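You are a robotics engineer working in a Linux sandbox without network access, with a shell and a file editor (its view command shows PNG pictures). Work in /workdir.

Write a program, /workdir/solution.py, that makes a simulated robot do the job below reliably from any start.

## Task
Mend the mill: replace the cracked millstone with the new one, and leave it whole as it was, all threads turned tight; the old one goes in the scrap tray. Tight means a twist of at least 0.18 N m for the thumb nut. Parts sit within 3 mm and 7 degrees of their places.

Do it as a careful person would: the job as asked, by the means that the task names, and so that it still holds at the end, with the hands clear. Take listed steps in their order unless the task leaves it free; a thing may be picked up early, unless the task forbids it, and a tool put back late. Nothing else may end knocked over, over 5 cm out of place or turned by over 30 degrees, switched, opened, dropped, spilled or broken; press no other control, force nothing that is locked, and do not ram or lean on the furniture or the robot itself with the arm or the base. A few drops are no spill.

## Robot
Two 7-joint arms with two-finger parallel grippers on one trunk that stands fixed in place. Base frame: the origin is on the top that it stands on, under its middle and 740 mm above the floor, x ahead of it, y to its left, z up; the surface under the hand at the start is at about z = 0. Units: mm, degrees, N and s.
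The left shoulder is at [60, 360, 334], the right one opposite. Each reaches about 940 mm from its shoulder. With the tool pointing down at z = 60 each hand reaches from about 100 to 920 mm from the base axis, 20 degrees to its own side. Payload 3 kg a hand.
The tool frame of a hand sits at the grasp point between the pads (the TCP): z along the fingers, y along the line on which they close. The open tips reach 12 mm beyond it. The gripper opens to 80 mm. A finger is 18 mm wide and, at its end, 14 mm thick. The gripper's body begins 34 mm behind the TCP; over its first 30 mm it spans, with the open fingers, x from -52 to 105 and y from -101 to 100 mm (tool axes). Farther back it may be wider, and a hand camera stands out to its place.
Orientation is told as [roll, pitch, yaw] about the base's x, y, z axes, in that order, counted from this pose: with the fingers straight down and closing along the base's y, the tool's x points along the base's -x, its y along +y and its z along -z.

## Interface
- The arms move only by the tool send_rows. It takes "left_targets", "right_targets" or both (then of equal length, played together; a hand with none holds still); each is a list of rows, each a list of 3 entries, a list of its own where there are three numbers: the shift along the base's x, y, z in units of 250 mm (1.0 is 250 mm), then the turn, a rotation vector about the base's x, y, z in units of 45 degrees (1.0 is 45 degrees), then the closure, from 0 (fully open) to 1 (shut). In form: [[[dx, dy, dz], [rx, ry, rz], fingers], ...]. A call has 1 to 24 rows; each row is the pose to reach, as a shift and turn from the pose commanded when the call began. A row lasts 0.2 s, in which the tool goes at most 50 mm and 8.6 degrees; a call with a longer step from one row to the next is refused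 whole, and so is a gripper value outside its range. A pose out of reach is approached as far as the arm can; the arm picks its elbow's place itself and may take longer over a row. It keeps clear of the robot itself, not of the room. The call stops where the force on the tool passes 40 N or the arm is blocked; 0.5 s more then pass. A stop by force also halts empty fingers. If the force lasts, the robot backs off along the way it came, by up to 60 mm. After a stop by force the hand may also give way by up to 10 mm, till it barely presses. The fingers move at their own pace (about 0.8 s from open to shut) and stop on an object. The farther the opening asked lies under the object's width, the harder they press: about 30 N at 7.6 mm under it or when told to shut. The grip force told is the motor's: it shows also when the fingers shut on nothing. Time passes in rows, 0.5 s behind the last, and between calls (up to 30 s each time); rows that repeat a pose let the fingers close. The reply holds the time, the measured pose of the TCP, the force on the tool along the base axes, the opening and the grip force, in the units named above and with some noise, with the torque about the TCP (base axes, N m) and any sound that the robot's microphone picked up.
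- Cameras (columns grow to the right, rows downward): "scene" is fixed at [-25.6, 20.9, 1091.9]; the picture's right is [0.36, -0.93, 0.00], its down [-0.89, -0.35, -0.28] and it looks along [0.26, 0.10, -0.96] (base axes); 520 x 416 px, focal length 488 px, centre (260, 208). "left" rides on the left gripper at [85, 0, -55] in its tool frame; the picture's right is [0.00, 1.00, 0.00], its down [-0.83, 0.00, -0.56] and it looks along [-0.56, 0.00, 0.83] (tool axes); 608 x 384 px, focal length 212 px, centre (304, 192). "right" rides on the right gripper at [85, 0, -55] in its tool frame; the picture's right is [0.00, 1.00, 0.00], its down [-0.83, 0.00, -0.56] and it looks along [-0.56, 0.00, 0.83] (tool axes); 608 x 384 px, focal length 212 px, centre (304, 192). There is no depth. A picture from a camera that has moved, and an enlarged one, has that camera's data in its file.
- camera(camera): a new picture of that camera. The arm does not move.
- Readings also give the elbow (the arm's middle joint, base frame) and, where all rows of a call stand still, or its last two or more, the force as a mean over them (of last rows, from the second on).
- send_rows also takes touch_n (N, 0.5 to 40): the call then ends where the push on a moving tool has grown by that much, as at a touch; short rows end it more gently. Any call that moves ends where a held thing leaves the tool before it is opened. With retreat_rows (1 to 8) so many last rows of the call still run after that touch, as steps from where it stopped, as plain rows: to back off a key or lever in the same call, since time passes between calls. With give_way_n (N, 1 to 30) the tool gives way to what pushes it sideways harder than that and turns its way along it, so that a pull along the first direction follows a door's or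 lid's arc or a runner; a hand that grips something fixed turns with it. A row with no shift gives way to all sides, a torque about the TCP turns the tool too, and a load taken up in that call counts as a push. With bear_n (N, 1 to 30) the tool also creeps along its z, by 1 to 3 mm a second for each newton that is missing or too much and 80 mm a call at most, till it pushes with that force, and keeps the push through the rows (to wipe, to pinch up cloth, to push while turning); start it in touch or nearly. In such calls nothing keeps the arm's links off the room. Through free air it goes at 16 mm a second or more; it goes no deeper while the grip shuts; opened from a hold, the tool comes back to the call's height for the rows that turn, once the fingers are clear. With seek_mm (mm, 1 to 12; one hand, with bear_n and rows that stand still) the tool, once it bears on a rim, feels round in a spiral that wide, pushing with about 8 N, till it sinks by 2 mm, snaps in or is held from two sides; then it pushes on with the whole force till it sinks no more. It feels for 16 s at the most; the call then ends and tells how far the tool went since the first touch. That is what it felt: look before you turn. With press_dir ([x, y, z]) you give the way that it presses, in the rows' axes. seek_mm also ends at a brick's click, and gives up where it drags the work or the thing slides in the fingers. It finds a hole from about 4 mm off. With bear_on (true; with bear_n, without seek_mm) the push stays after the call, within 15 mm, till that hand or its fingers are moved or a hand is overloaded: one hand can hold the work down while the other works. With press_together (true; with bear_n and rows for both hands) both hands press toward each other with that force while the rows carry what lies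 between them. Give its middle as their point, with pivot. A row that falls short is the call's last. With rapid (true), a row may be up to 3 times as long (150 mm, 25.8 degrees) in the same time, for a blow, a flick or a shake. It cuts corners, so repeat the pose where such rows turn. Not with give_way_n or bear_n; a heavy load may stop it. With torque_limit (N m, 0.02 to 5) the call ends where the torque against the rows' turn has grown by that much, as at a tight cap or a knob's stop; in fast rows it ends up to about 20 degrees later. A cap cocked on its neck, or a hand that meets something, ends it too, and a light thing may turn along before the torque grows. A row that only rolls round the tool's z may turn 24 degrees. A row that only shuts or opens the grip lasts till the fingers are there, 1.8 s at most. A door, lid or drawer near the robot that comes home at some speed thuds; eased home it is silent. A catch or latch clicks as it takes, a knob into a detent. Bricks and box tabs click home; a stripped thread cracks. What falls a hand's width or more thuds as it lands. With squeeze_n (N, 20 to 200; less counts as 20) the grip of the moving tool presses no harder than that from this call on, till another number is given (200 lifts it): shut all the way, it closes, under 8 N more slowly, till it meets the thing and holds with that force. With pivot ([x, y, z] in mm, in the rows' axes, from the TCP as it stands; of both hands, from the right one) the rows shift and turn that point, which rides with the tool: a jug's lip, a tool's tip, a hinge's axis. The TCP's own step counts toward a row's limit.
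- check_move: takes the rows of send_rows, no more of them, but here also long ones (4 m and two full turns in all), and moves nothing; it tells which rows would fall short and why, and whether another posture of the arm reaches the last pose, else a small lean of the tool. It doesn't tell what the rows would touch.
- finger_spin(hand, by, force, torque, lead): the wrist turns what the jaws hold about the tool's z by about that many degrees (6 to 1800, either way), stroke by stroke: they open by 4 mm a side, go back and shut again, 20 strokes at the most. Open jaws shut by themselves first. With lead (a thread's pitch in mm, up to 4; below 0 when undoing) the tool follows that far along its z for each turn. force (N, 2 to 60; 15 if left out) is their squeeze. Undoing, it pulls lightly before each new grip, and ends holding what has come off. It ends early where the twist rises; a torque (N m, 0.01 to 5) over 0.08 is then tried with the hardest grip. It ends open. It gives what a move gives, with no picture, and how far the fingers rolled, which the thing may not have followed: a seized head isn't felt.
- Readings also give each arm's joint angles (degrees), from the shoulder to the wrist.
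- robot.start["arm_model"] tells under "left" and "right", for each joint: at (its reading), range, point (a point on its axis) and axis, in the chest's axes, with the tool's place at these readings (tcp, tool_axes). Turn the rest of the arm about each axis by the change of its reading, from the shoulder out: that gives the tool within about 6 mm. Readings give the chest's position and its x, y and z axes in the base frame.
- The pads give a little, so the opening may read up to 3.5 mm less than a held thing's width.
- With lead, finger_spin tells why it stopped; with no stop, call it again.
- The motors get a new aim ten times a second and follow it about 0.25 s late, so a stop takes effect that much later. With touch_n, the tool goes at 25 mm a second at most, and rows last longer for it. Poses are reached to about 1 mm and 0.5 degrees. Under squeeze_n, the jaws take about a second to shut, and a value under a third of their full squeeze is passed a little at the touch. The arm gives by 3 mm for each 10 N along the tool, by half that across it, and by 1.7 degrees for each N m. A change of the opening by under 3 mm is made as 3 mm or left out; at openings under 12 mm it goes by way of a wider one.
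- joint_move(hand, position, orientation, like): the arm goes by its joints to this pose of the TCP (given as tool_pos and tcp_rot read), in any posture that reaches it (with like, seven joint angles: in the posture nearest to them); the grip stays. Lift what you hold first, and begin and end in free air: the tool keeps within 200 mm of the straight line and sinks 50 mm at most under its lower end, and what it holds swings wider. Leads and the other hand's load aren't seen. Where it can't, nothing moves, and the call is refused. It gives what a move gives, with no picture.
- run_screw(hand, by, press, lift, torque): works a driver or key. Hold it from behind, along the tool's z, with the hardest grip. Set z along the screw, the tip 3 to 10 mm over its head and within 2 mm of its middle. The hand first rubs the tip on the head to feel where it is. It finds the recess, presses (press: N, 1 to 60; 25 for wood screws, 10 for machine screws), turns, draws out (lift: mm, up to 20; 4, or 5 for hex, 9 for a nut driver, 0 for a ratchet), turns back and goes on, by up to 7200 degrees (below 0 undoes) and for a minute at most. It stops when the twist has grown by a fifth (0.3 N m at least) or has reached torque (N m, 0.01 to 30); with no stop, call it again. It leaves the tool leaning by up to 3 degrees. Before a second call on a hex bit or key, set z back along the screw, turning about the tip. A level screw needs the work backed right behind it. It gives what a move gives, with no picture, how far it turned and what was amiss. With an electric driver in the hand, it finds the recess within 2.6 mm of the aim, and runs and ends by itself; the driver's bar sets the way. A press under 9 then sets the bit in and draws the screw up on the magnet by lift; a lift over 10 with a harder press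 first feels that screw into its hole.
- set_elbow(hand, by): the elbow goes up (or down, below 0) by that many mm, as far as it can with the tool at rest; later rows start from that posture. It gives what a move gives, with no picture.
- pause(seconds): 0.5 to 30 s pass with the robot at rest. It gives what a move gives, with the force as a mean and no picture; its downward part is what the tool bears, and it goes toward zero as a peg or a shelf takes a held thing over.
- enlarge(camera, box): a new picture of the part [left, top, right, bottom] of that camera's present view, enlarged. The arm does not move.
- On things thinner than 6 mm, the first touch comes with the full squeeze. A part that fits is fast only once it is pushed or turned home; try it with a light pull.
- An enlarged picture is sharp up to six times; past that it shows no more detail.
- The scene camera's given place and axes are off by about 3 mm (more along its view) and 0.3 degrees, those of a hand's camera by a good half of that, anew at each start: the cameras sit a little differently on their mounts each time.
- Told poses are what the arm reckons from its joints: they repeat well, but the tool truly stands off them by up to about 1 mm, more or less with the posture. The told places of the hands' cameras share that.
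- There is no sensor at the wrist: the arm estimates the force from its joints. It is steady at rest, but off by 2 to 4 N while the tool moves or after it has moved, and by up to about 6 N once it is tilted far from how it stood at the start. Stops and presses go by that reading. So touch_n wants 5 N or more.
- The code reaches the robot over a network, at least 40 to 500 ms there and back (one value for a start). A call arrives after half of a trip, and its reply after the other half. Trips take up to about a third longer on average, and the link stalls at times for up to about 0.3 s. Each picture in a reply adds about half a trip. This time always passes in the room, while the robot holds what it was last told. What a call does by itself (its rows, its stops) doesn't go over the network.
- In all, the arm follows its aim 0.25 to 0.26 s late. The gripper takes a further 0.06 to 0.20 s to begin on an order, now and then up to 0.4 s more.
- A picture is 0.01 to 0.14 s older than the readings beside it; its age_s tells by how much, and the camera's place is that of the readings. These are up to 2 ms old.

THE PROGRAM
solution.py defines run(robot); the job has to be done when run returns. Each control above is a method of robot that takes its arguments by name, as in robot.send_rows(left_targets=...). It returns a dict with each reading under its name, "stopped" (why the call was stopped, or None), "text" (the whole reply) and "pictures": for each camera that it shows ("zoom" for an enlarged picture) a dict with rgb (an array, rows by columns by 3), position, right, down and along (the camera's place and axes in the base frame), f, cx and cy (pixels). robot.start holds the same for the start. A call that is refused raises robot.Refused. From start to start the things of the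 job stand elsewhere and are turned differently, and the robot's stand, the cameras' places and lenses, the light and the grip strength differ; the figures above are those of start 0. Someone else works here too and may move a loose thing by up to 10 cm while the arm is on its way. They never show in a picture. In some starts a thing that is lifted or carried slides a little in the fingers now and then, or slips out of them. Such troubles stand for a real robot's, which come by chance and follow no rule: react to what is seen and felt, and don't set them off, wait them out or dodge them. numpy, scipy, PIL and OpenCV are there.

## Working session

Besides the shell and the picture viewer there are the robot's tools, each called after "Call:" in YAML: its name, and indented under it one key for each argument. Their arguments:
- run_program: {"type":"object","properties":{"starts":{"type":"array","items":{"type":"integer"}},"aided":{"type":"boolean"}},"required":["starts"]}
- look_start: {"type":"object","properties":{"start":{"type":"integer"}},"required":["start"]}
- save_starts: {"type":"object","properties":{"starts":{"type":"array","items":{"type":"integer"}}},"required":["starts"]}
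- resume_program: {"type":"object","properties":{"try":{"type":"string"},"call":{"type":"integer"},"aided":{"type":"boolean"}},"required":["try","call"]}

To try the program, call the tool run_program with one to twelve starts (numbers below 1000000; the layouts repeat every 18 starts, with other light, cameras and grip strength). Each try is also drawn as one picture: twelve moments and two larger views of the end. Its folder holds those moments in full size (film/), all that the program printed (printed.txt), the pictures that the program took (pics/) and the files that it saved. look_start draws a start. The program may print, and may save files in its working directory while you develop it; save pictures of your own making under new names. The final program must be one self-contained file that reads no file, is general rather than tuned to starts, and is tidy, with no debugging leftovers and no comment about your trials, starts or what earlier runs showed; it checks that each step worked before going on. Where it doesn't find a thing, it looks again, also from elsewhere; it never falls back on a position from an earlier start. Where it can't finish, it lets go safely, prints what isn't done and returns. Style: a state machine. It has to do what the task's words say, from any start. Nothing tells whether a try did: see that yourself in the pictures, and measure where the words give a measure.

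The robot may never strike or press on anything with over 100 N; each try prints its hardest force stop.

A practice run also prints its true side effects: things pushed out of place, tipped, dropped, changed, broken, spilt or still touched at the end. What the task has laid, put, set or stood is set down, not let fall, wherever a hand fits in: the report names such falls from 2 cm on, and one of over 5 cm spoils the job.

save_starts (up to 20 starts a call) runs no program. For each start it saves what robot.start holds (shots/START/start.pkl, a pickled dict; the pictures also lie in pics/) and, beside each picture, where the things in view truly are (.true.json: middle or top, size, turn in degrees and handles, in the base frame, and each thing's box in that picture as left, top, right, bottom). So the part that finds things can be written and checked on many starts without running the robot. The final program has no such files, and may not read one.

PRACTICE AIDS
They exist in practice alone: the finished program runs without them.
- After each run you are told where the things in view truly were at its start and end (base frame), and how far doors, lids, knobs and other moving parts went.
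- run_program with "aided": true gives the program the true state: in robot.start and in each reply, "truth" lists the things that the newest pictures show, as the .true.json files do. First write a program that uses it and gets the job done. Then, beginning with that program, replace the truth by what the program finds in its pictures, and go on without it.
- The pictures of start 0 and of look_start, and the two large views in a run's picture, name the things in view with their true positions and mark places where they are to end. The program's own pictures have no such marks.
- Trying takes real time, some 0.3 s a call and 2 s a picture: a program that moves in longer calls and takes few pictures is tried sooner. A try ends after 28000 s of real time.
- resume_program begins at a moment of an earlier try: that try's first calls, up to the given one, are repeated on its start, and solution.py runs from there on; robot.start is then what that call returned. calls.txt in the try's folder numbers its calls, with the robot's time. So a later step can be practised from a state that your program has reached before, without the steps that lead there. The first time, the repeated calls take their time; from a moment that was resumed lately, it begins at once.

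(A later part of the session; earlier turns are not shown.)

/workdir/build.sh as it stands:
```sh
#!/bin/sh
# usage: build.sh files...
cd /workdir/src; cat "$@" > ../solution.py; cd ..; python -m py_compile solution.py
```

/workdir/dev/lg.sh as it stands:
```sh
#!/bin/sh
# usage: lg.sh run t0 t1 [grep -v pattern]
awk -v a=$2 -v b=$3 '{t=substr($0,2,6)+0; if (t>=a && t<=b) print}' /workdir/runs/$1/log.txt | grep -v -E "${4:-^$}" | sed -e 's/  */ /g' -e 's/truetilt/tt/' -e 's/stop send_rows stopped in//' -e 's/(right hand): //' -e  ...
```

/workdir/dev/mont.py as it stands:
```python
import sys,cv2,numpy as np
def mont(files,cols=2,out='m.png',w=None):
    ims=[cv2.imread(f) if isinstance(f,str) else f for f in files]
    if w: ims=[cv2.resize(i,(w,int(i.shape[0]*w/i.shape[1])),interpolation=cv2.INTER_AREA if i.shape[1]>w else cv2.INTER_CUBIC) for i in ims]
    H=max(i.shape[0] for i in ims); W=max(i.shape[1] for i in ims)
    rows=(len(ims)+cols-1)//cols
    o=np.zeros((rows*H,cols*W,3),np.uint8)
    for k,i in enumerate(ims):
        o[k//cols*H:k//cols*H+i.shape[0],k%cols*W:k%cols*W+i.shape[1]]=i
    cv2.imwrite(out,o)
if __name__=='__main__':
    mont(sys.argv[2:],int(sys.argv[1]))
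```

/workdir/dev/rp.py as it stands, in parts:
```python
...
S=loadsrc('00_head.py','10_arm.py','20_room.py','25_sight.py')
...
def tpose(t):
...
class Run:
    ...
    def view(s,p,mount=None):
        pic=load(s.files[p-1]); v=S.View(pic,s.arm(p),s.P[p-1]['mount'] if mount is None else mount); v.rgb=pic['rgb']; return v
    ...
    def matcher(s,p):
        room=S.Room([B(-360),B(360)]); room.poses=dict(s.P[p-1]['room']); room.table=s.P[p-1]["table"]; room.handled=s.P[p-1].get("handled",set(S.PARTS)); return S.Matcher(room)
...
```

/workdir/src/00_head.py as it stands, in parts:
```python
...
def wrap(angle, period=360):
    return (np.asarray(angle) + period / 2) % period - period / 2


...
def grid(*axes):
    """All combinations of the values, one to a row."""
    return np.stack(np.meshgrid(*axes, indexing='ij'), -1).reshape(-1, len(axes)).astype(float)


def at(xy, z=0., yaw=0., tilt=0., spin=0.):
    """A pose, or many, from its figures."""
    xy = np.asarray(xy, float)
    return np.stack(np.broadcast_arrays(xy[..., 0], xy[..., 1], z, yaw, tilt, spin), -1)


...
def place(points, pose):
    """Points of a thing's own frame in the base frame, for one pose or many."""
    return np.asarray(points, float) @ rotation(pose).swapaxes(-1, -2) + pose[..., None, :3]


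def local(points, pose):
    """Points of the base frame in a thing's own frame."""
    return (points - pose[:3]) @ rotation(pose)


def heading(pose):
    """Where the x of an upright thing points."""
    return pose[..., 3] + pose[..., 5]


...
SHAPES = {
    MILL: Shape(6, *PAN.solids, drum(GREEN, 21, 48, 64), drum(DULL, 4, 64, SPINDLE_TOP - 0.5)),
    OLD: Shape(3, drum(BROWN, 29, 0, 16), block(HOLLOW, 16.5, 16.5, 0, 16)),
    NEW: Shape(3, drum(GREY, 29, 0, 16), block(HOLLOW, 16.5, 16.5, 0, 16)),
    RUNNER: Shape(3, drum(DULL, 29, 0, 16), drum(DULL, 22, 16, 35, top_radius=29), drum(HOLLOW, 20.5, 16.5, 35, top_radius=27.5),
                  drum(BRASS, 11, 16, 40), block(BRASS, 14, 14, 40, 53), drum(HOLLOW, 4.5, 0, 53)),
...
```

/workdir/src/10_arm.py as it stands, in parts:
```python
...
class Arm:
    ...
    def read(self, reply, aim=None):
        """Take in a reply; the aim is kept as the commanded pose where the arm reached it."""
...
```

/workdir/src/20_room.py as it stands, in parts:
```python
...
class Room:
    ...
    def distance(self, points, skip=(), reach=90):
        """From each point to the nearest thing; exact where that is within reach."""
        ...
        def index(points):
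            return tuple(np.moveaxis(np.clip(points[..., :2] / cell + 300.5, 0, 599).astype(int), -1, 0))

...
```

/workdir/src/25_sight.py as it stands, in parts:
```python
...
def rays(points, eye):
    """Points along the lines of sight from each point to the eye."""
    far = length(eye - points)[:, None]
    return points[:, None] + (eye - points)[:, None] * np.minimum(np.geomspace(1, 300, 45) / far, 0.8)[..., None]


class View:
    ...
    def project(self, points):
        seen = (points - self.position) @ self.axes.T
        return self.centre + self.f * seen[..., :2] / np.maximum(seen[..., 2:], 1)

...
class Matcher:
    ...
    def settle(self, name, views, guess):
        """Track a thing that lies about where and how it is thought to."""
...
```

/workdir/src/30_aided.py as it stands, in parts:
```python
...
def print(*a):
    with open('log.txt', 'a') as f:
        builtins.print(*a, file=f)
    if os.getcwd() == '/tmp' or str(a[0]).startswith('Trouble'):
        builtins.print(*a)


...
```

```bash
cd /workdir/dev; ./lg.sh 036_start161 0 9999 'sweep|settle|check |elbow|text|identify|travel of 0' | head -90; python mkresume.py 031_start161 161 decide
```

```text
[ 275.7 c 1 p 1] PUSH_IN cracked 
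[ 279.1 c 3 p 1] travel of 12 () cost 98 [273.7 -93.4 47 76.4] NoneType
[ 290.1 c 10 p 4] hunt cracked 0.70 [ 271.7 -100.8 1.9 133 0 0.1] ERR [ 0.7 0.2 -2.1] yaw 0.1 tt 0
[ 290.1 c 12 p 6] APPROACH new 
[ 305.0 c 20 p 6] travel of 72 (7,) cost 47 [256.7 240 16.5 210 45 0 ] Grip
[ 308.3 c 24 p 8] LIFT new fitting
[ 312.5 c 27 p 9] in_fingers new 0.61 [ 2.8 0 16.5 -179.4 45 58 ] -> [ 2.7 0.1 17.6 -179.7 44.8 58 ] ERR [ 0.3 -0.5 -1.4] yaw 0.3 tt 0
[ 312.5 c 27 p 9] FIT new fitting
[ 315.7 c 29 p 9] travel of 4 () cost 27 [357.6 99.8 81.6 179.1 44.8 0 ] Grip
[ 315.7 c 30 p 10] in_fingers new 0.59 [ 2.7 0 17.6 -179.7 44.8 58 ] -> [ 2.9 0.1 17.5 -179.5 44 58 ] ERR [ 0.1 0.2 -1.4] yaw 0.4 tt 0
[ 323.9 c 33 p 10]  row 13 touch[357.7 100.4 80.2] 57.1
[ 327.1 c 36 p 11] APPROACH runner fitting
[ 336.2 c 39 p 11] travel of 4 (7,) cost 17 [448.5 -51.6 70.3 -65.5] Grip
[ 336.2 c 45 p 17] hunt runner 0.41 [452.6 -53.3 14.2 202.3 5.3 21.2] ERR [ 4.6 -2.3 -8.3] yaw -44.5 tt 0
[ 336.2 c 52 p 24] hunt runner 0.42 [452.9 -53.6 14 199.2 5.6 24 ] ERR [ 4.9 -2.6 -8.5] yaw -44.7 tt 0
[ 336.2 c 59 p 31] hunt runner 0.38 [451.2 -56.4 13.1 283.2 9.8 -13.2] ERR [ 3.2 -5.4 -9.4] yaw 2.0 tt 0
[ 336.2 c 64 p 36] hunt runner 0.44 [452.2 -53.6 14.7 197.1 4.7 28.3] ERR [ 4.2 -2.6 -7.8] yaw -42.6 tt 0
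[ 336.2 c 65 p 37] SEARCH runner fitting
[ 465.7 c 67 p 37] travel of 195 () cost -2 [474.7 -87.6 250 -52.1 34 0 ] NoneType
[ 465.7 c 70 p 40] hunt runner 0.00 None
[ 496.4 c 73 p 40] travel of 212 () cost -2 [393.8 77.9 250 -33.2 34 0 ] NoneType
[ 496.4 c 75 p 42] hunt runner 0.53 [443 -44.6 59.5 313.5 147.8 -81.7] ERR [-5 6.4 37 ] yaw -36.2 tt 0
[ 496.4 c 75 p 42] APPROACH runner fitting
[ 525.5 c 78 p 42] travel of 24 (7,) cost 199 [447.9 -49.7 54.6 133.5 -25 0 ] Grip
[ 525.5 c 86 p 50] hunt runner 0.18 [434.1 -23.6 13.9 143.2 31.5 -22.5] ERR [-13.9 27.4 -8.6] yaw 32.7 tt 0
[ 525.5 c 93 p 57] hunt runner 0.21 [418.7 -27.8 46.9 -22.8 147.3 -91.6] ERR [-29.3 23.2 24.4] yaw -22.3 tt 0
[ 525.5 c 93 p 57] SEARCH runner 
[ 612.3 c 96 p 57] travel of 195 () cost -3 [417.6 -13.7 250 129.5 34 0 ] NoneType
[ 612.3 c 99 p 60] hunt runner 0.57 [447.9 -55.5 17 87.8 8 -78.1] ERR [-0.1 -4.5 -5.5] yaw 11.7 tt 0
[ 612.3 c 99 p 60] APPROACH runner 
[ 639.7 c101 p 60] travel of 3 (7,) cost 64 [448.1 -51.9 30.2 87.8 35 0 ] Grip
[ 639.7 c106 p 65] hunt runner 0.29 [447.9 -50.5 20.9 113.9 -0.6 -25.2] ERR [-0.1 0.5 -1.6] yaw 0.7 tt 0
[ 639.7 c111 p 70] hunt runner 0.37 [447.4 -50.9 57.9 339.8 174.5 -16.5] ERR [-0.6 0.1 35.4] yaw -34.7 tt 0
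[ 639.7 c112 p 71] APPROACH runner 
[ 696.8 c114 p 71] travel of 432 (7,) cost 247 [448.7 -50.6 49.9 200 -10 0 ] Grip
[ 700.4 c118 p 73] LIFT runner 
[ 705.7 c122 p 74] in_fingers runner 0.37 [ 0.7 0 6.1 -169.7 170.1 58 ] -> [ 0.6 -0.4 8 -169.7 168.9 58 ] ERR [-1.4 -0.7 34 ] yaw 32.3 tt 0
[ 705.7 c122 p 74] SET_ASIDE runner 
[ 710.7 c124 p 74] travel of 600 () cost 103 [ 512.6 -151.8 38.9 176.8 50 0 ] Grip
[ 713.8 c126 p 74]  row 7 touch [ 513 -151.7 36.8] 56.5
[ 716.2 c131 p 77] hunt runner 0.70 [ 543.9 -150.8 0 -18.1 0 -1.1] ERR [ 0.9 0.2 -0.5] yaw 0.8 tt 0
[ 716.2 c132 p 78] APPROACH runner 
[ 727.1 c134 p 78] travel of 8 (7,) cost 1 [ 543.9 -150.8 54 159.5] Grip
[ 730.4 c138 p 80] LIFT runner fitting
[ 735.1 c142 p 81] in_fingers runner 0.57 [ 0 0 54 -180 0 14.] -> [ -0.2 0.1 54.5 178.5 0.5 14 ] ERR [-0.2 0.5 0 ] yaw -1.4 tt 0
[ 735.1 c142 p 81] FIT runner fitting
[ 740.7 c145 p 81] travel of 4 () cost 3 [360.3 99.5 134.5 90 0.5 0 ] Grip
[ 740.7 c146 p 82] in_fingers runner 0.56 [ -0.2 0 54.5 -180 0.5 14 ] -> [ -0.8 0.3 54.8 179.3 0.1 14 ] ERR [-0.3 -0.3 -0.3] yaw -1.0 tt 1
[ 743.8 c148 p 82]  row 5 touch [360.9 99.1 202.8] 13.9
[ 743.8 c149 p 83] in_fingers runner 0.54 [ -0.8 0 54.8 -180 0.1 14 ] -> [ -0.7 0.5 54.9 179.3 0 14 ] ERR [ 0.4 0.5 -0.6] yaw -1.0 tt 0
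[ 753.8 c150 p 83]  row 2 it sank and bears again, or is held from two sides[360.4 99.1 134.3] 13.9
[ 754.9 c151 p 83]  row 2 touch [360.3 99.1 134.3] 13.9
[ 757.9 c154 p 84] APPROACH crank fitting
[ 761.2 c156 p 84] travel of 10 (7,) cost 1 [516.9 30.8 14.5 116.9] Grip
[ 764.5 c160 p 86] LIFT crank fitting
[ 768.2 c163 p 87] in_fingers crank 0.60 [ 0 0 14.5 180 0 30 ] -> [ -0.8 0.8 15.5 179.3 1.1 30 ] ERR [ 0.3 1.5 -1.4] yaw -0.0 tt 0
[ 768.2 c163 p 87] FIT crank fitting
[ 771.4 c165 p 87] travel of 1 () cost 1 [360.3 98.9 135.5 90.7 1.1 0 ] Grip
[ 771.4 c166 p 88] in_fingers crank 0.64 [ -0.8 0 15.5 179.3 1.1 30 ] -> [ -0.4 0.3 15.4 179.2 0.8 30 ] ERR [ 0.8 0.3 -1.7] yaw 0.2 tt 1
[ 776.0 c168 p 88]  row 13 touch[360.3 99.8 134.3] 29.2
[ 779.6 c172 p 89] APPROACH nut fitting
[ 782.9 c174 p 89] travel of 72 (7,) cost 1 [445.4 -47.3 17 120] Grip
[ 787.0 c179 p 91] LIFT nut fitting
[ 790.7 c182 p 92] in_fingers nut 0.53 [ 0 0 17 136.2 0 30 ] -> [ 0 0.4 16.9 136.2 -0.7 30 ] ERR [ 0.7 -1 -0.2] yaw 0.0 tt 0
[ 790.7 c182 p 92] FIT nut fitting
[ 794.3 c184 p 92] travel of 24 () cost 0 [360.3 99.8 150.9 118.2 -0.7 0 ] Grip
[ 794.3 c185 p 93] in_fingers nut 0.52 [ 0 0 16.9 136.2 -0.7 30 ] -> [ 0 0.6 16.6 136.2 -0.8 30 ] ERR [ 0.7 -0.4 -0.1] yaw -0.3 tt 1
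[ 797.9 c187 p 93]  row 7 touch [360.4 99.3 158.1] 28.8
[ 797.9 c187 p 93] SCREW_ON nut fitting
[ 797.9 c189 p 93] strokes [-38.2 241.8]
[ 887.9 c217 p 93] stop finger_spin the twist at the wrist rose to the torque asked for [360 100.2 150.3] 45.7
[ 901.1 c218 p 93] stop finger_spin the twist at the wrist rose to the torque asked for [359.6 100 150.6] 45.7
[ 903.2 c220 p 93] INSPECT nut fitting
[ 905.0 c222 p 93] travel of 24 () cost 0 [360.3 99.7 215 25.8] NoneType
[ 908.1 c225 p 94] travel of 144 () cost 0 [ 259.4 -134 260 30 34 0 ] NoneType
[ 908.1 c227 p 96] FINISH nut fitting
[ 908.1 c227 p 96] END done True
decide 161 {'part': 'cracked millstone', 'fitting': False, 'studied': True, 'tight': False} ['mill', 'leaflet', 'new millstone', 'thumb nut', 'crank', 'runner stone', 'scrap tray', 'cracked millstone'] []
```

Call:
resume_program:
  try: "031_start161"
  call: 161
  aided: true

```text
start 161: the program ran to its end; ended at 713 s after 195 calls; force stops 0; side effects: none; picture: runs/037_start161/film.png
truly, at the start (base frame, mm): new millstone middle [259.0, 240.0, 8.0], turned 120.0 degrees; runner stone middle [360.0, 100.0, 107.0], turned -90.0 degrees; mill crank middle [360.0, 61.0, 142.0], turned -90.0 degrees; thumb nut middle [360.0, 100.0, 145.0], turned -90.0 degrees; cracked millstone middle [360.0, 100.0, 72.0], turned -90.0 degrees; scrap tray top [259.0, -133.0, 4.0], turned -104.0 degrees; leaflet middle [509.0, 436.0, 133.0], turned -82.0 degrees; poppy seed mill middle [348.0, 100.0, 75.0], turned -90.0 degrees
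truly, at the end (base frame, mm): new millstone middle [360.0, 100.0, 72.0], turned 89.0 degrees; runner stone middle [360.0, 100.0, 106.0], turned 90.0 degrees; mill crank middle [360.0, 61.0, 142.0], turned -91.0 degrees; thumb nut middle [360.0, 100.0, 145.0], turned -139.0 degrees; cracked millstone middle [250.0, -112.0, 12.0], turned -27.0 degrees; scrap tray top [259.0, -132.0, 4.0], turned -104.0 degrees; scrap tray middle [259.0, -132.0, 15.0], turned -104.0 degrees; poppy seed mill middle [348.0, 100.0, 75.0], turned -90.0 degrees
done True t=712 pics 60 gap 523 []
```

```bash
cd /workdir; tail -c 200 src/00_head.py | cat -A | tail -3; python - <<'E'
import re
fs='00_head.py 10_arm.py 20_room.py 25_sight.py 40_job.py'.split()
for f in fs:
    t=open('src/'+f).read().strip('\n')+'\n'
    if f!='40_job.py': t+='\n\n'
    open('src/'+f,'w').write(t)
E
./build.sh 00_head.py 10_arm.py 20_room.py 25_sight.py 40_job.py; python -m pyflakes solution.py 2>&1 | head; awk 'length>130' solution.py | wc -l;  awk 'length>120' solution.py | wc -l; wc solution.py; mkdir -p old/src_038; cp src/*.py old/src_038/
```

```text
$
    def part_pose(self, hand):$
        return carried(self.part, self.hand, hand)$
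python3.13: No module named pyflakes
6
41
 1732 10629 89441 solution.py
```

Call:
run_program:
  starts: [162,163,164,165,166,167,168,169,170,171,172,173]

```text
start 162: the program ran to its end; ended at 455 s after 235 calls; force stops 0; side effects: none; picture: runs/038_start162/film.png
truly, at the start (base frame, mm): new millstone middle [283.0, 387.0, 8.0], turned 24.0 degrees; runner stone middle [360.0, 100.0, 107.0], turned -90.0 degrees; mill crank middle [360.0, 61.0, 142.0], turned -90.0 degrees; thumb nut middle [360.0, 100.0, 145.0], turned -90.0 degrees; cracked millstone middle [360.0, 100.0, 72.0], turned -90.0 degrees; scrap tray top [243.0, -90.0, 4.0], turned -70.0 degrees; leaflet middle [600.0, 467.0, 133.0], turned -86.0 degrees; poppy seed mill middle [348.0, 100.0, 75.0], turned -90.0 degrees
truly, at the end (base frame, mm): new millstone middle [360.0, 100.0, 72.0], turned -1.0 degrees; runner stone middle [360.0, 100.0, 106.0], turned -91.0 degrees; mill crank middle [358.0, 61.0, 142.0], turned -92.0 degrees; thumb nut middle [360.0, 100.0, 145.0], turned -140.0 degrees; cracked millstone middle [241.0, -90.0, 12.0], turned -55.0 degrees; scrap tray top [243.0, -90.0, 4.0], turned -70.0 degrees; scrap tray middle [243.0, -90.0, 15.0], turned -70.0 degrees; poppy seed mill middle [348.0, 100.0, 75.0], turned -90.0 degrees

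start 163: the program ran to its end; ended at 444 s after 251 calls; force stops 0; side effects: none; picture: runs/038_start163/film.png
truly, at the start (base frame, mm): new millstone middle [275.0, 295.0, 8.0], turned -44.0 degrees; runner stone middle [260.0, 150.0, 107.0], turned -90.0 degrees; mill crank middle [260.0, 111.0, 142.0], turned -90.0 degrees; thumb nut middle [260.0, 150.0, 145.0], turned -90.0 degrees; cracked millstone middle [260.0, 150.0, 72.0], turned -90.0 degrees; scrap tray top [259.0, -119.0, 4.0], turned -90.0 degrees; leaflet middle [547.0, 327.0, 133.0], turned -91.0 degrees
truly, at the end (base frame, mm): new millstone middle [260.0, 150.0, 72.0], turned -1.0 degrees; runner stone middle [261.0, 150.0, 106.0], turned -89.0 degrees; mill crank middle [261.0, 111.0, 142.0], turned -90.0 degrees; thumb nut middle [260.0, 150.0, 145.0], turned -136.0 degrees; cracked millstone middle [258.0, -120.0, 12.0], turned -130.0 degrees; scrap tray top [259.0, -119.0, 4.0], turned -90.0 degrees; scrap tray middle [259.0, -119.0, 15.0], turned -90.0 degrees

start 164: the program ran to its end; ended at 450 s after 280 calls; force stops 0; side effects: none; picture: runs/038_start164/film.png
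truly, at the start (base frame, mm): new millstone middle [349.0, 362.0, 8.0], turned -109.0 degrees; runner stone middle [310.0, 150.0, 107.0], turned -90.0 degrees; mill crank middle [310.0, 111.0, 142.0], turned -90.0 degrees; thumb nut middle [310.0, 150.0, 145.0], turned -90.0 degrees; cracked millstone middle [310.0, 150.0, 72.0], turned -90.0 degrees; scrap tray top [156.0, -96.0, 4.0], turned -104.0 degrees; leaflet middle [576.0, 378.0, 133.0], turned -79.0 degrees; poppy seed mill middle [298.0, 150.0, 75.0], turned -90.0 degrees
truly, at the end (base frame, mm): new millstone middle [310.0, 150.0, 72.0], turned 179.0 degrees; runner stone middle [310.0, 150.0, 106.0], turned -90.0 degrees; mill crank middle [310.0, 111.0, 142.0], turned -90.0 degrees; thumb nut middle [310.0, 150.0, 145.0], turned -124.0 degrees; cracked millstone middle [155.0, -96.0, 12.0], turned 165.0 degrees; scrap tray top [156.0, -96.0, 4.0], turned -104.0 degrees; scrap tray middle [156.0, -96.0, 15.0], turned -104.0 degrees; poppy seed mill middle [298.0, 150.0, 75.0], turned -90.0 degrees

start 165: the program ran to its end; ended at 455 s after 254 calls; force stops 0; side effects: none; picture: runs/038_start165/film.png
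truly, at the start (base frame, mm): new millstone middle [436.0, 79.0, 8.0], turned -119.0 degrees; runner stone middle [325.0, 99.0, 107.0], turned -135.0 degrees; mill crank middle [298.0, 71.0, 142.0], turned -135.0 degrees; thumb nut middle [325.0, 99.0, 145.0], turned -135.0 degrees; cracked millstone middle [325.0, 99.0, 72.0], turned -135.0 degrees; scrap tray top [251.0, -70.0, 4.0], turned -147.0 degrees; leaflet middle [672.0, 251.0, 133.0], turned -122.0 degrees; poppy seed mill middle [317.0, 108.0, 75.0], turned -135.0 degrees; scrap tray middle [251.0, -70.0, 15.0], turned -147.0 degrees
truly, at the end (base frame, mm): new millstone middle [326.0, 99.0, 72.0], turned -46.0 degrees; runner stone middle [326.0, 99.0, 106.0], turned -135.0 degrees; mill crank middle [298.0, 72.0, 142.0], turned -136.0 degrees; thumb nut middle [325.0, 99.0, 145.0], turned -129.0 degrees; cracked millstone middle [252.0, -76.0, 12.0], turned -101.0 degrees; scrap tray top [251.0, -70.0, 4.0], turned -147.0 degrees; scrap tray middle [251.0, -70.0, 15.0], turned -147.0 degrees; poppy seed mill middle [317.0, 108.0, 75.0], turned -135.0 degrees

start 166: the program ran to its end; ended at 514 s after 229 calls; force stops 0; side effects: none; picture: runs/038_start166/film.png
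truly, at the start (base frame, mm): new millstone middle [289.0, 137.0, 8.0], turned -145.0 degrees; runner stone middle [360.0, 0.0, 107.0], turned -90.0 degrees; mill crank middle [360.0, -39.0, 142.0], turned -90.0 degrees; thumb nut middle [360.0, 0.0, 145.0], turned -90.0 degrees; scrap tray top [437.0, -177.0, 4.0], turned -108.0 degrees; leaflet middle [492.0, 354.0, 133.0], turned -78.0 degrees
truly, at the end (base frame, mm): new millstone middle [360.0, 0.0, 72.0], turned 179.0 degrees; runner stone middle [359.0, 0.0, 106.0], turned -91.0 degrees; mill crank middle [358.0, -38.0, 142.0], turned -92.0 degrees; thumb nut middle [360.0, 0.0, 145.0], turned -79.0 degrees; cracked millstone middle [432.0, -179.0, 12.0], turned -158.0 degrees; scrap tray top [437.0, -177.0, 4.0], turned -108.0 degrees; scrap tray middle [437.0, -177.0, 15.0], turned -108.0 degrees; poppy seed mill middle [348.0, 0.0, 75.0], turned -90.0 degrees

start 167: the program ran to its end; ended at 424 s after 246 calls; force stops 0; side effects: none; picture: runs/038_start167/film.png
truly, at the start (base frame, mm): new millstone middle [291.0, 219.0, 8.0], turned -80.0 degrees; runner stone middle [360.0, 0.0, 107.0], turned -90.0 degrees; mill crank middle [360.0, -39.0, 142.0], turned -90.0 degrees; thumb nut middle [360.0, 0.0, 145.0], turned -90.0 degrees; cracked millstone middle [360.0, 0.0, 72.0], turned -90.0 degrees; scrap tray top [375.0, -234.0, 4.0], turned -72.0 degrees; leaflet middle [570.0, 282.0, 133.0], turned -93.0 degrees; scrap tray middle [375.0, -234.0, 15.0], turned -72.0 degrees; poppy seed mill middle [348.0, 0.0, 75.0], turned -90.0 degrees
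truly, at the end (base frame, mm): new millstone middle [360.0, 0.0, 72.0], turned -90.0 degrees; runner stone middle [360.0, 0.0, 106.0], turned -90.0 degrees; mill crank middle [360.0, -39.0, 142.0], turned -90.0 degrees; thumb nut middle [360.0, 0.0, 145.0], turned -76.0 degrees; cracked millstone middle [373.0, -236.0, 12.0], turned -122.0 degrees; scrap tray top [375.0, -234.0, 4.0], turned -72.0 degrees; scrap tray middle [375.0, -234.0, 15.0], turned -72.0 degrees; poppy seed mill middle [348.0, 0.0, 75.0], turned -90.0 degrees

start 168: the program ran to its end; ended at 452 s after 251 calls; force stops 0; side effects: none; picture: runs/038_start168/film.png
truly, at the start (base frame, mm): new millstone middle [285.0, 279.0, 8.0], turned -176.0 degrees; runner stone middle [210.0, 200.0, 107.0], turned -90.0 degrees; mill crank middle [210.0, 161.0, 142.0], turned -90.0 degrees; thumb nut middle [210.0, 200.0, 145.0], turned -90.0 degrees; cracked millstone middle [210.0, 200.0, 72.0], turned -90.0 degrees; scrap tray top [272.0, -111.0, 4.0], turned -104.0 degrees; leaflet middle [498.0, 404.0, 133.0], turned -92.0 degrees
truly, at the end (base frame, mm): new millstone middle [210.0, 199.0, 72.0], turned 180.0 degrees; runner stone middle [210.0, 199.0, 106.0], turned -90.0 degrees; mill crank middle [210.0, 161.0, 142.0], turned -91.0 degrees; thumb nut middle [210.0, 200.0, 145.0], turned -130.0 degrees; cracked millstone middle [268.0, -113.0, 12.0], turned -132.0 degrees; scrap tray top [272.0, -111.0, 4.0], turned -104.0 degrees; scrap tray middle [272.0, -111.0, 15.0], turned -104.0 degrees

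start 169: the program ran to its end; ended at 519 s after 238 calls; force stops 0; side effects: none; picture: runs/038_start169/film.png
truly, at the start (base frame, mm): new millstone middle [381.0, 185.0, 8.0], turned -22.0 degrees; runner stone middle [310.0, 50.0, 107.0], turned -90.0 degrees; mill crank middle [310.0, 11.0, 142.0], turned -90.0 degrees; thumb nut middle [310.0, 50.0, 145.0], turned -90.0 degrees; cracked millstone middle [310.0, 50.0, 72.0], turned -90.0 degrees; scrap tray top [268.0, -128.0, 4.0], turned -116.0 degrees; leaflet middle [574.0, 289.0, 133.0], turned -93.0 degrees
truly, at the end (base frame, mm): new millstone middle [310.0, 50.0, 72.0], turned 0.0 degrees; runner stone middle [310.0, 50.0, 106.0], turned -90.0 degrees; mill crank middle [310.0, 12.0, 142.0], turned -91.0 degrees; thumb nut middle [310.0, 50.0, 145.0], turned -107.0 degrees; cracked millstone middle [265.0, -128.0, 12.0], turned -176.0 degrees; scrap tray top [268.0, -128.0, 4.0], turned -116.0 degrees; scrap tray middle [268.0, -128.0, 15.0], turned -116.0 degrees; poppy seed mill middle [298.0, 50.0, 75.0], turned -90.0 degrees

start 170: the program ran to its end; ended at 428 s after 247 calls; force stops 0; side effects: none; picture: runs/038_start170/film.png
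truly, at the start (base frame, mm): new millstone middle [158.0, 193.0, 8.0], turned 56.0 degrees; runner stone middle [260.0, 200.0, 107.0], turned -90.0 degrees; mill crank middle [260.0, 161.0, 142.0], turned -90.0 degrees; thumb nut middle [260.0, 200.0, 145.0], turned -90.0 degrees; cracked millstone middle [260.0, 200.0, 72.0], turned -90.0 degrees; scrap tray top [353.0, -88.0, 4.0], turned -77.0 degrees; leaflet middle [471.0, 583.0, 133.0], turned -95.0 degrees
truly, at the end (base frame, mm): new millstone middle [260.0, 200.0, 72.0], turned -2.0 degrees; runner stone middle [259.0, 200.0, 106.0], turned -90.0 degrees; mill crank middle [259.0, 161.0, 142.0], turned -91.0 degrees; thumb nut middle [260.0, 200.0, 145.0], turned 163.0 degrees; cracked millstone middle [350.0, -89.0, 12.0], turned -86.0 degrees; scrap tray top [353.0, -88.0, 4.0], turned -77.0 degrees; scrap tray middle [353.0, -88.0, 15.0], turned -77.0 degrees; poppy seed mill middle [248.0, 200.0, 75.0], turned -90.0 degrees

start 171: the program ran to its end; ended at 452 s after 247 calls; force stops 0; side effects: none; picture: runs/038_start171/film.png
truly, at the start (base frame, mm): new millstone middle [279.0, 247.0, 8.0], turned 121.0 degrees; runner stone middle [360.0, 0.0, 107.0], turned -90.0 degrees; mill crank middle [360.0, -39.0, 142.0], turned -90.0 degrees; thumb nut middle [360.0, 0.0, 145.0], turned -90.0 degrees; cracked millstone middle [360.0, 0.0, 72.0], turned -90.0 degrees; scrap tray top [358.0, -335.0, 4.0], turned -118.0 degrees; leaflet middle [547.0, 363.0, 133.0], turned -108.0 degrees; poppy seed mill middle [348.0, 0.0, 75.0], turned -90.0 degrees; scrap tray middle [358.0, -335.0, 15.0], turned -118.0 degrees
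truly, at the end (base frame, mm): new millstone middle [360.0, 0.0, 72.0], turned 90.0 degrees; runner stone middle [360.0, 0.0, 106.0], turned -90.0 degrees; mill crank middle [359.0, -39.0, 142.0], turned -91.0 degrees; thumb nut middle [360.0, 0.0, 145.0], turned -110.0 degrees; cracked millstone middle [355.0, -335.0, 12.0], turned 102.0 degrees; scrap tray top [358.0, -335.0, 4.0], turned -118.0 degrees; scrap tray middle [358.0, -335.0, 15.0], turned -118.0 degrees; poppy seed mill middle [348.0, 0.0, 75.0], turned -90.0 degrees

start 172: the program ran to its end; ended at 515 s after 296 calls; force stops 0; side effects: none; picture: runs/038_start172/film.png
truly, at the start (base frame, mm): new millstone middle [453.0, 109.0, 8.0], turned 54.0 degrees; runner stone middle [325.0, 99.0, 107.0], turned -135.0 degrees; mill crank middle [298.0, 71.0, 142.0], turned -135.0 degrees; thumb nut middle [325.0, 99.0, 145.0], turned -135.0 degrees; cracked millstone middle [325.0, 99.0, 72.0], turned -135.0 degrees; scrap tray top [164.0, -135.0, 4.0], turned -173.0 degrees
truly, at the end (base frame, mm): new millstone middle [325.0, 99.0, 72.0], turned 45.0 degrees; runner stone middle [325.0, 99.0, 106.0], turned 45.0 degrees; mill crank middle [297.0, 72.0, 142.0], turned -136.0 degrees; thumb nut middle [325.0, 99.0, 145.0], turned -124.0 degrees; cracked millstone middle [165.0, -137.0, 12.0], turned -67.0 degrees; scrap tray top [164.0, -135.0, 4.0], turned -173.0 degrees; scrap tray middle [164.0, -135.0, 15.0], turned -173.0 degrees

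start 173: the program ran to its end; ended at 601 s after 341 calls; force stops 0; side effects: none; picture: runs/038_start173/film.png
truly, at the start (base frame, mm): new millstone middle [184.0, 103.0, 8.0], turned -18.0 degrees; runner stone middle [219.0, -7.0, 107.0], turned -135.0 degrees; mill crank middle [192.0, -35.0, 142.0], turned -135.0 degrees; thumb nut middle [219.0, -7.0, 145.0], turned -135.0 degrees; cracked millstone middle [219.0, -7.0, 72.0], turned -135.0 degrees; scrap tray top [118.0, -209.0, 4.0], turned -108.0 degrees; leaflet middle [605.0, 151.0, 133.0], turned -136.0 degrees
truly, at the end (base frame, mm): new millstone middle [219.0, -7.0, 72.0], turned -47.0 degrees; runner stone middle [219.0, -7.0, 106.0], turned -136.0 degrees; mill crank middle [191.0, -34.0, 142.0], turned -136.0 degrees; thumb nut middle [219.0, -7.0, 145.0], turned 10.0 degrees; cracked millstone middle [125.0, -188.0, 12.0], turned 144.0 degrees; scrap tray top [119.0, -209.0, 4.0], turned -108.0 degrees; scrap tray middle [119.0, -209.0, 15.0], turned -108.0 degrees; poppy seed mill middle [210.0, 2.0, 75.0], turned -135.0 degrees
```

```bash
cd /workdir; for d in runs/038_*; do echo $d $(wc -c < $d/printed.txt) spins=$(grep -c finger_spin $d/calls.txt) ; done; grep -v -E 'enlarge|camera|check_move' runs/038_start172/calls.txt | head -5; ls runs/038_start172; grep -il "left the tool" runs/038_*/* 2>/dev/null | head
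```

```text
runs/038_start162 0 spins=3
runs/038_start163 0 spins=3
runs/038_start164 0 spins=2
runs/038_start165 0 spins=3
runs/038_start166 0 spins=3
runs/038_start167 0 spins=3
runs/038_start168 0 spins=3
runs/038_start169 0 spins=3
runs/038_start170 0 spins=3
runs/038_start171 0 spins=2
runs/038_start172 0 spins=3
runs/038_start173 0 spins=2
1 2.8 s send_rows
3 5.6 s joint_move
4 8.8 s joint_move
5 10.2 s joint_move
6 12.3 s send_rows
calls.txt
film
film.png
pics
printed.txt
solution.py
runs/038_start162/solution.py
runs/038_start163/solution.py
runs/038_start164/solution.py
runs/038_start165/solution.py
runs/038_start166/solution.py
runs/038_start167/solution.py
runs/038_start168/solution.py
runs/038_start169/solution.py
runs/038_start170/solution.py
runs/038_start171/solution.py
```

View /workdir/runs/038_start172/film.png

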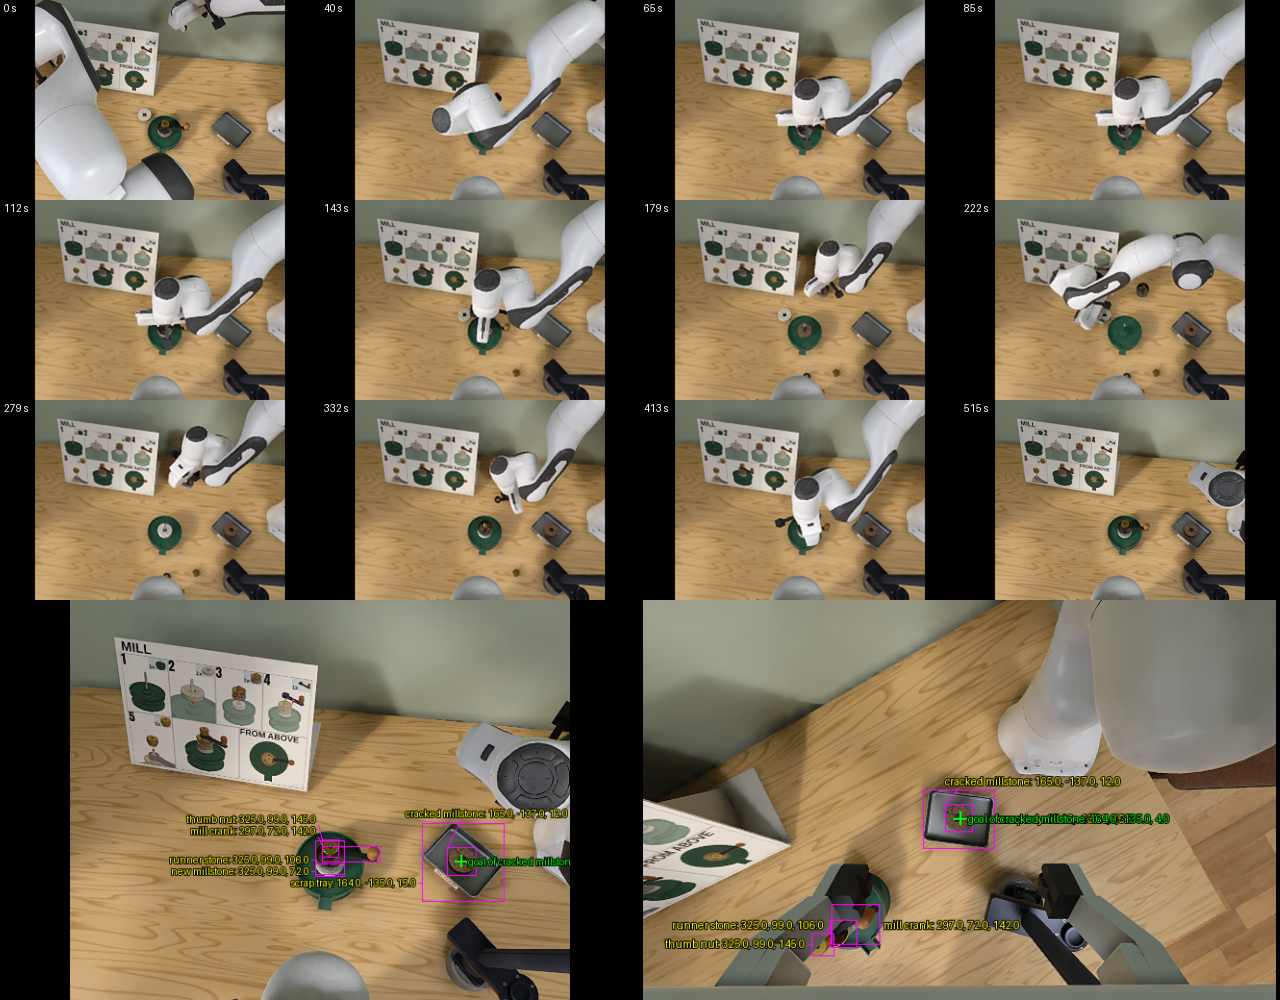

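```bash
cd /workdir; python - <<'E'
import glob,sys
sys.path.insert(0,'dev')
from mont import mont
fs=sorted(glob.glob('runs/038_start172/pics/*.png'))
print([f.split('/')[-1][:-4] for f in fs])
mont(fs[16:52],6,'/workdir/m.png',w=300)
E
```

```text
['000_left', '000_right', '000_scene', '002_left', '009_right', '011_right', '012_zoom', '014_zoom', '017_zoom', '021_zoom', '024_zoom', '028_zoom', '029_right', '030_zoom', '082_zoom', '090_zoom', '094_zoom', '099_zoom', '107_zoom', '109_zoom', '112_zoom', '118_zoom', '127_zoom', '132_zoom', '138_zoom', '143_zoom', '144_zoom', '150_zoom', '154_zoom', '157_zoom', '161_zoom', '164_zoom', '168_zoom', '171_zoom', '178_zoom', '181_zoom', '185_zoom', '195_right', '196_zoom', '202_zoom', '205_zoom', '208_zoom', '213_zoom', '216_zoom', '222_zoom', '225_zoom', '226_right', '227_zoom', '228_zoom', '232_zoom', '235_zoom', '238_zoom', '247_zoom', '248_zoom', '253_zoom', '256_zoom', '259_zoom', '265_zoom', '270_zoom', '274_zoom', '277_zoom', '281_zoom', '284_zoom', '287_zoom', '331_zoom', '332_right', '333_zoom', '336_zoom', '337_zoom']
```

View /workdir/m.png

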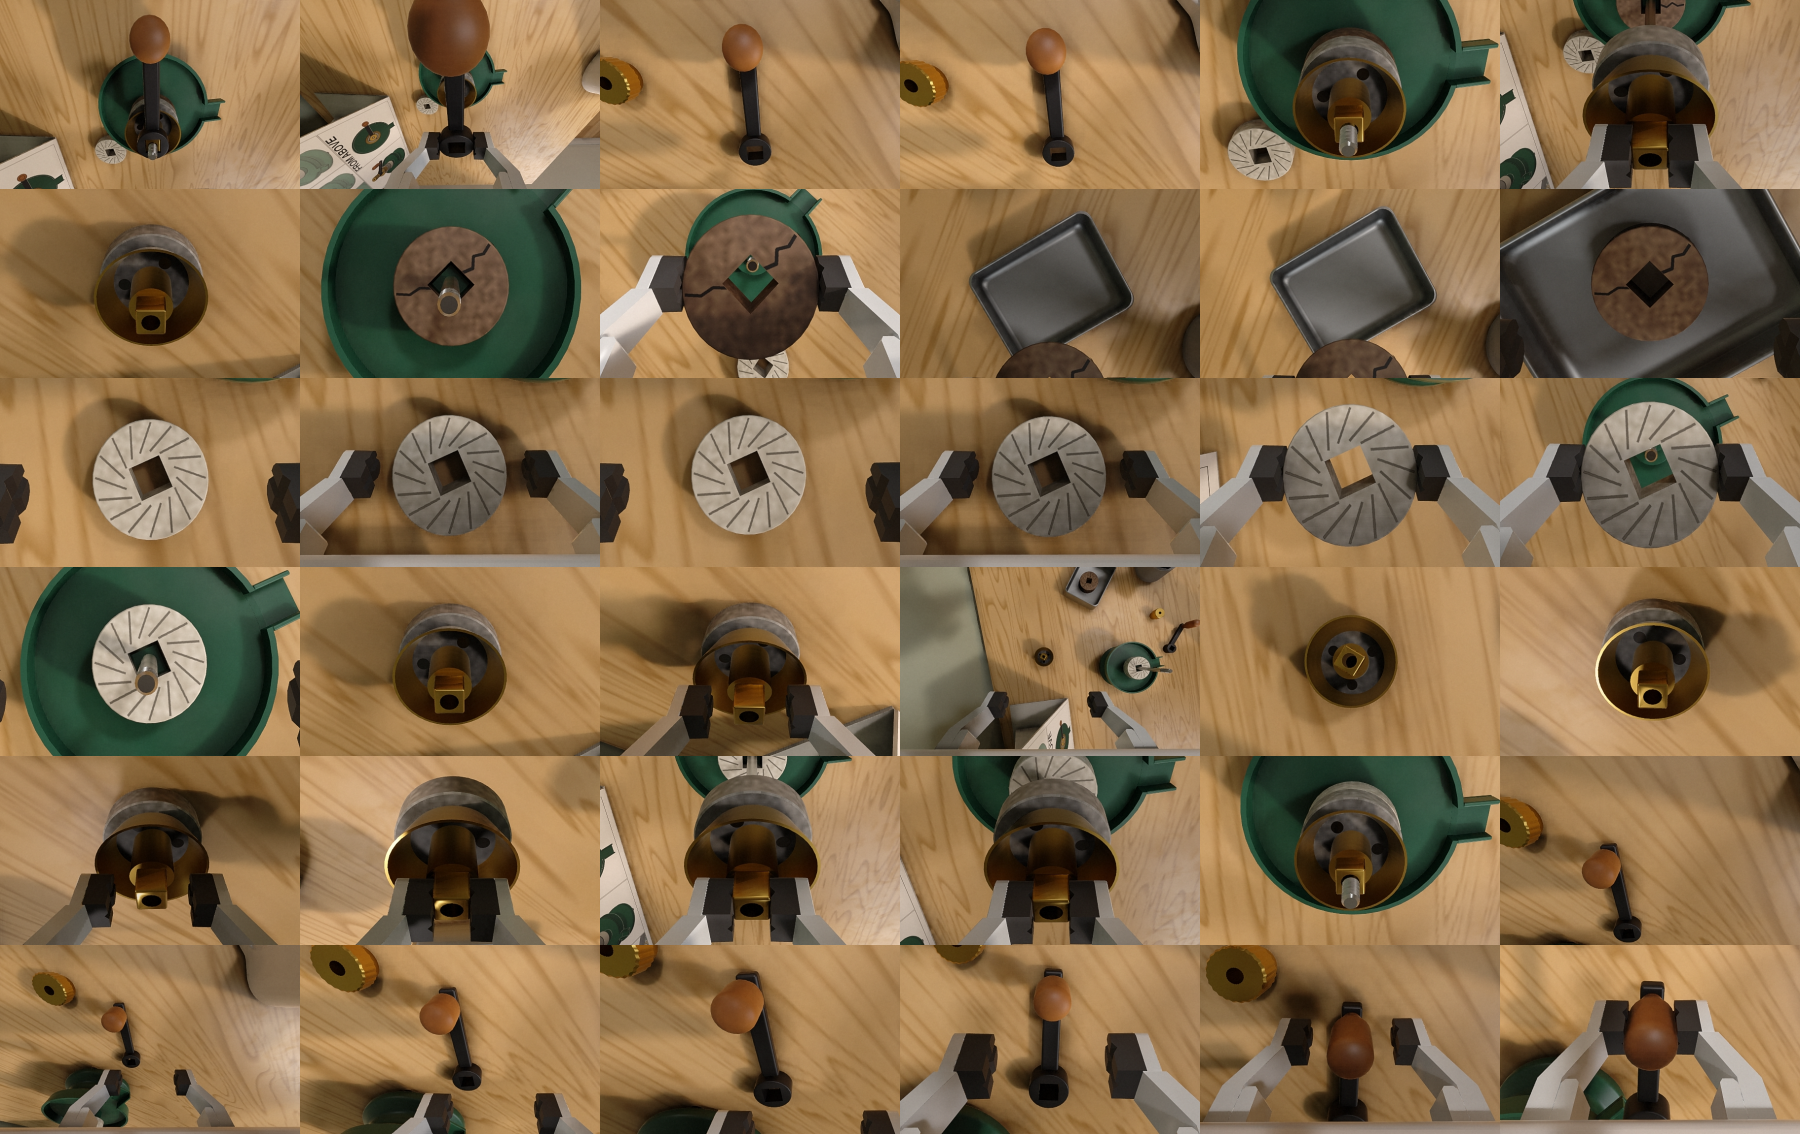

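```bash
cd /workdir/dev; cat > t_holes.py <<'E'
from rp import *
import glob
out=[]
for d in sorted(glob.glob('/workdir/runs/03[01]_*')+glob.glob('/workdir/runs/02[6789]_*')):
    try: r=Run(d)
    except Exception as e: continue
    for p,l in enumerate(r.P,1):
        if l['kind']!='enlarge' or l['held']: continue
        t=[x for x in l['truth'] or [] if x['name']=='runner stone' and 'centre' in x]
        if not t or S.RUNNER in l['room']: continue
        if t[0].get('tilt',0)>3: continue
        pose=tpose(t[0])
        if pose[2]>3: continue
        v=r.view(p)
        q=v.project(S.place([(0,0,16)],pose))[0]
        if abs(q[0]-304)>200 or abs(q[1]-192)>150: continue
        out.append((d.split('/')[-1],p,pose))
print(len(out)); pickle.dump(out,open('holes.pkl','wb'))
g=S.grid(np.arange(-25,25,.25),np.arange(-25,25,.25),[16.3]); acc=np.zeros(len(g)); n=np.zeros(len(g))
for d,p,pose in out[::2]:
    r=Run(d); v=r.view(p); m=r.matcher(p); f=m.settle(S.RUNNER,[v],pose).pose
    f=S.at(f,f[2],pose[3]+S.wrap(S.heading(f)-pose[3],90))
    P=S.place(g,f); vis=S.SHAPES[S.RUNNER].distance(S.local(S.rays(P+[0,0,.5],v.position)[:,::2],f)).min(1)>-.15
    val=v.tone[(*v.index(v.project(P)),0)]
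    if vis.sum()>100: acc+=vis*(val-np.median(val[vis])); n+=vis
im=(acc/np.maximum(n,1)).reshape(200,200)
cv2.imwrite('/workdir/m.png',cv2.resize(np.clip(150+im*120,0,255).astype(np.uint8).T,(600,600)))
lab,k=S.ndimage.label(im<im.min()*.55)
for c,a in zip(S.ndimage.center_of_mass(im<im.min()*.55,lab,range(1,k+1)),np.bincount(lab.ravel())[1:]):
    c=np.array(c)*.25-25; print(c,np.hypot(*c),np.degrees(np.arctan2(c[1],c[0])),np.sqrt(a/np.pi)*.25)
print(im.min())
E
OMP_NUM_THREADS=1 python t_holes.py
```

```text
132
[-21.5  -0.2] 21.50145343924452 -179.33380002981687 0.4678012898136944
[-21.2   3.5] 21.536306554281772 170.64702074990674 0.14104739588693907
[-21.    4.5] 21.47673159491453 167.90524292298792 0.14104739588693907
[-10.5  -6.8] 12.496024367773936 -147.1683510621961 0.7725484040463791
[-10.8  -8.8] 13.860916275629112 -140.85601358542894 0.14104739588693907
[-4.  10.8] 11.470069746954461 110.40988283380399 0.24430125595145996
[-0.5 -0.3] 0.5581071869245475 -147.6554629977662 3.852427603903705
[-4.  21.2] 21.623193566168712 100.66034829453534 0.14104739588693907
[3.3 1.5] 3.6393212005840323 24.804593502930462 1.055502061411188
[11.2 -6.6] 12.950784269101481 -30.55875553042117 1.2133355774887802
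[18. 12.] 21.633307652783937 33.690067525979785 0.14104739588693907
-1.6441410382588704
```

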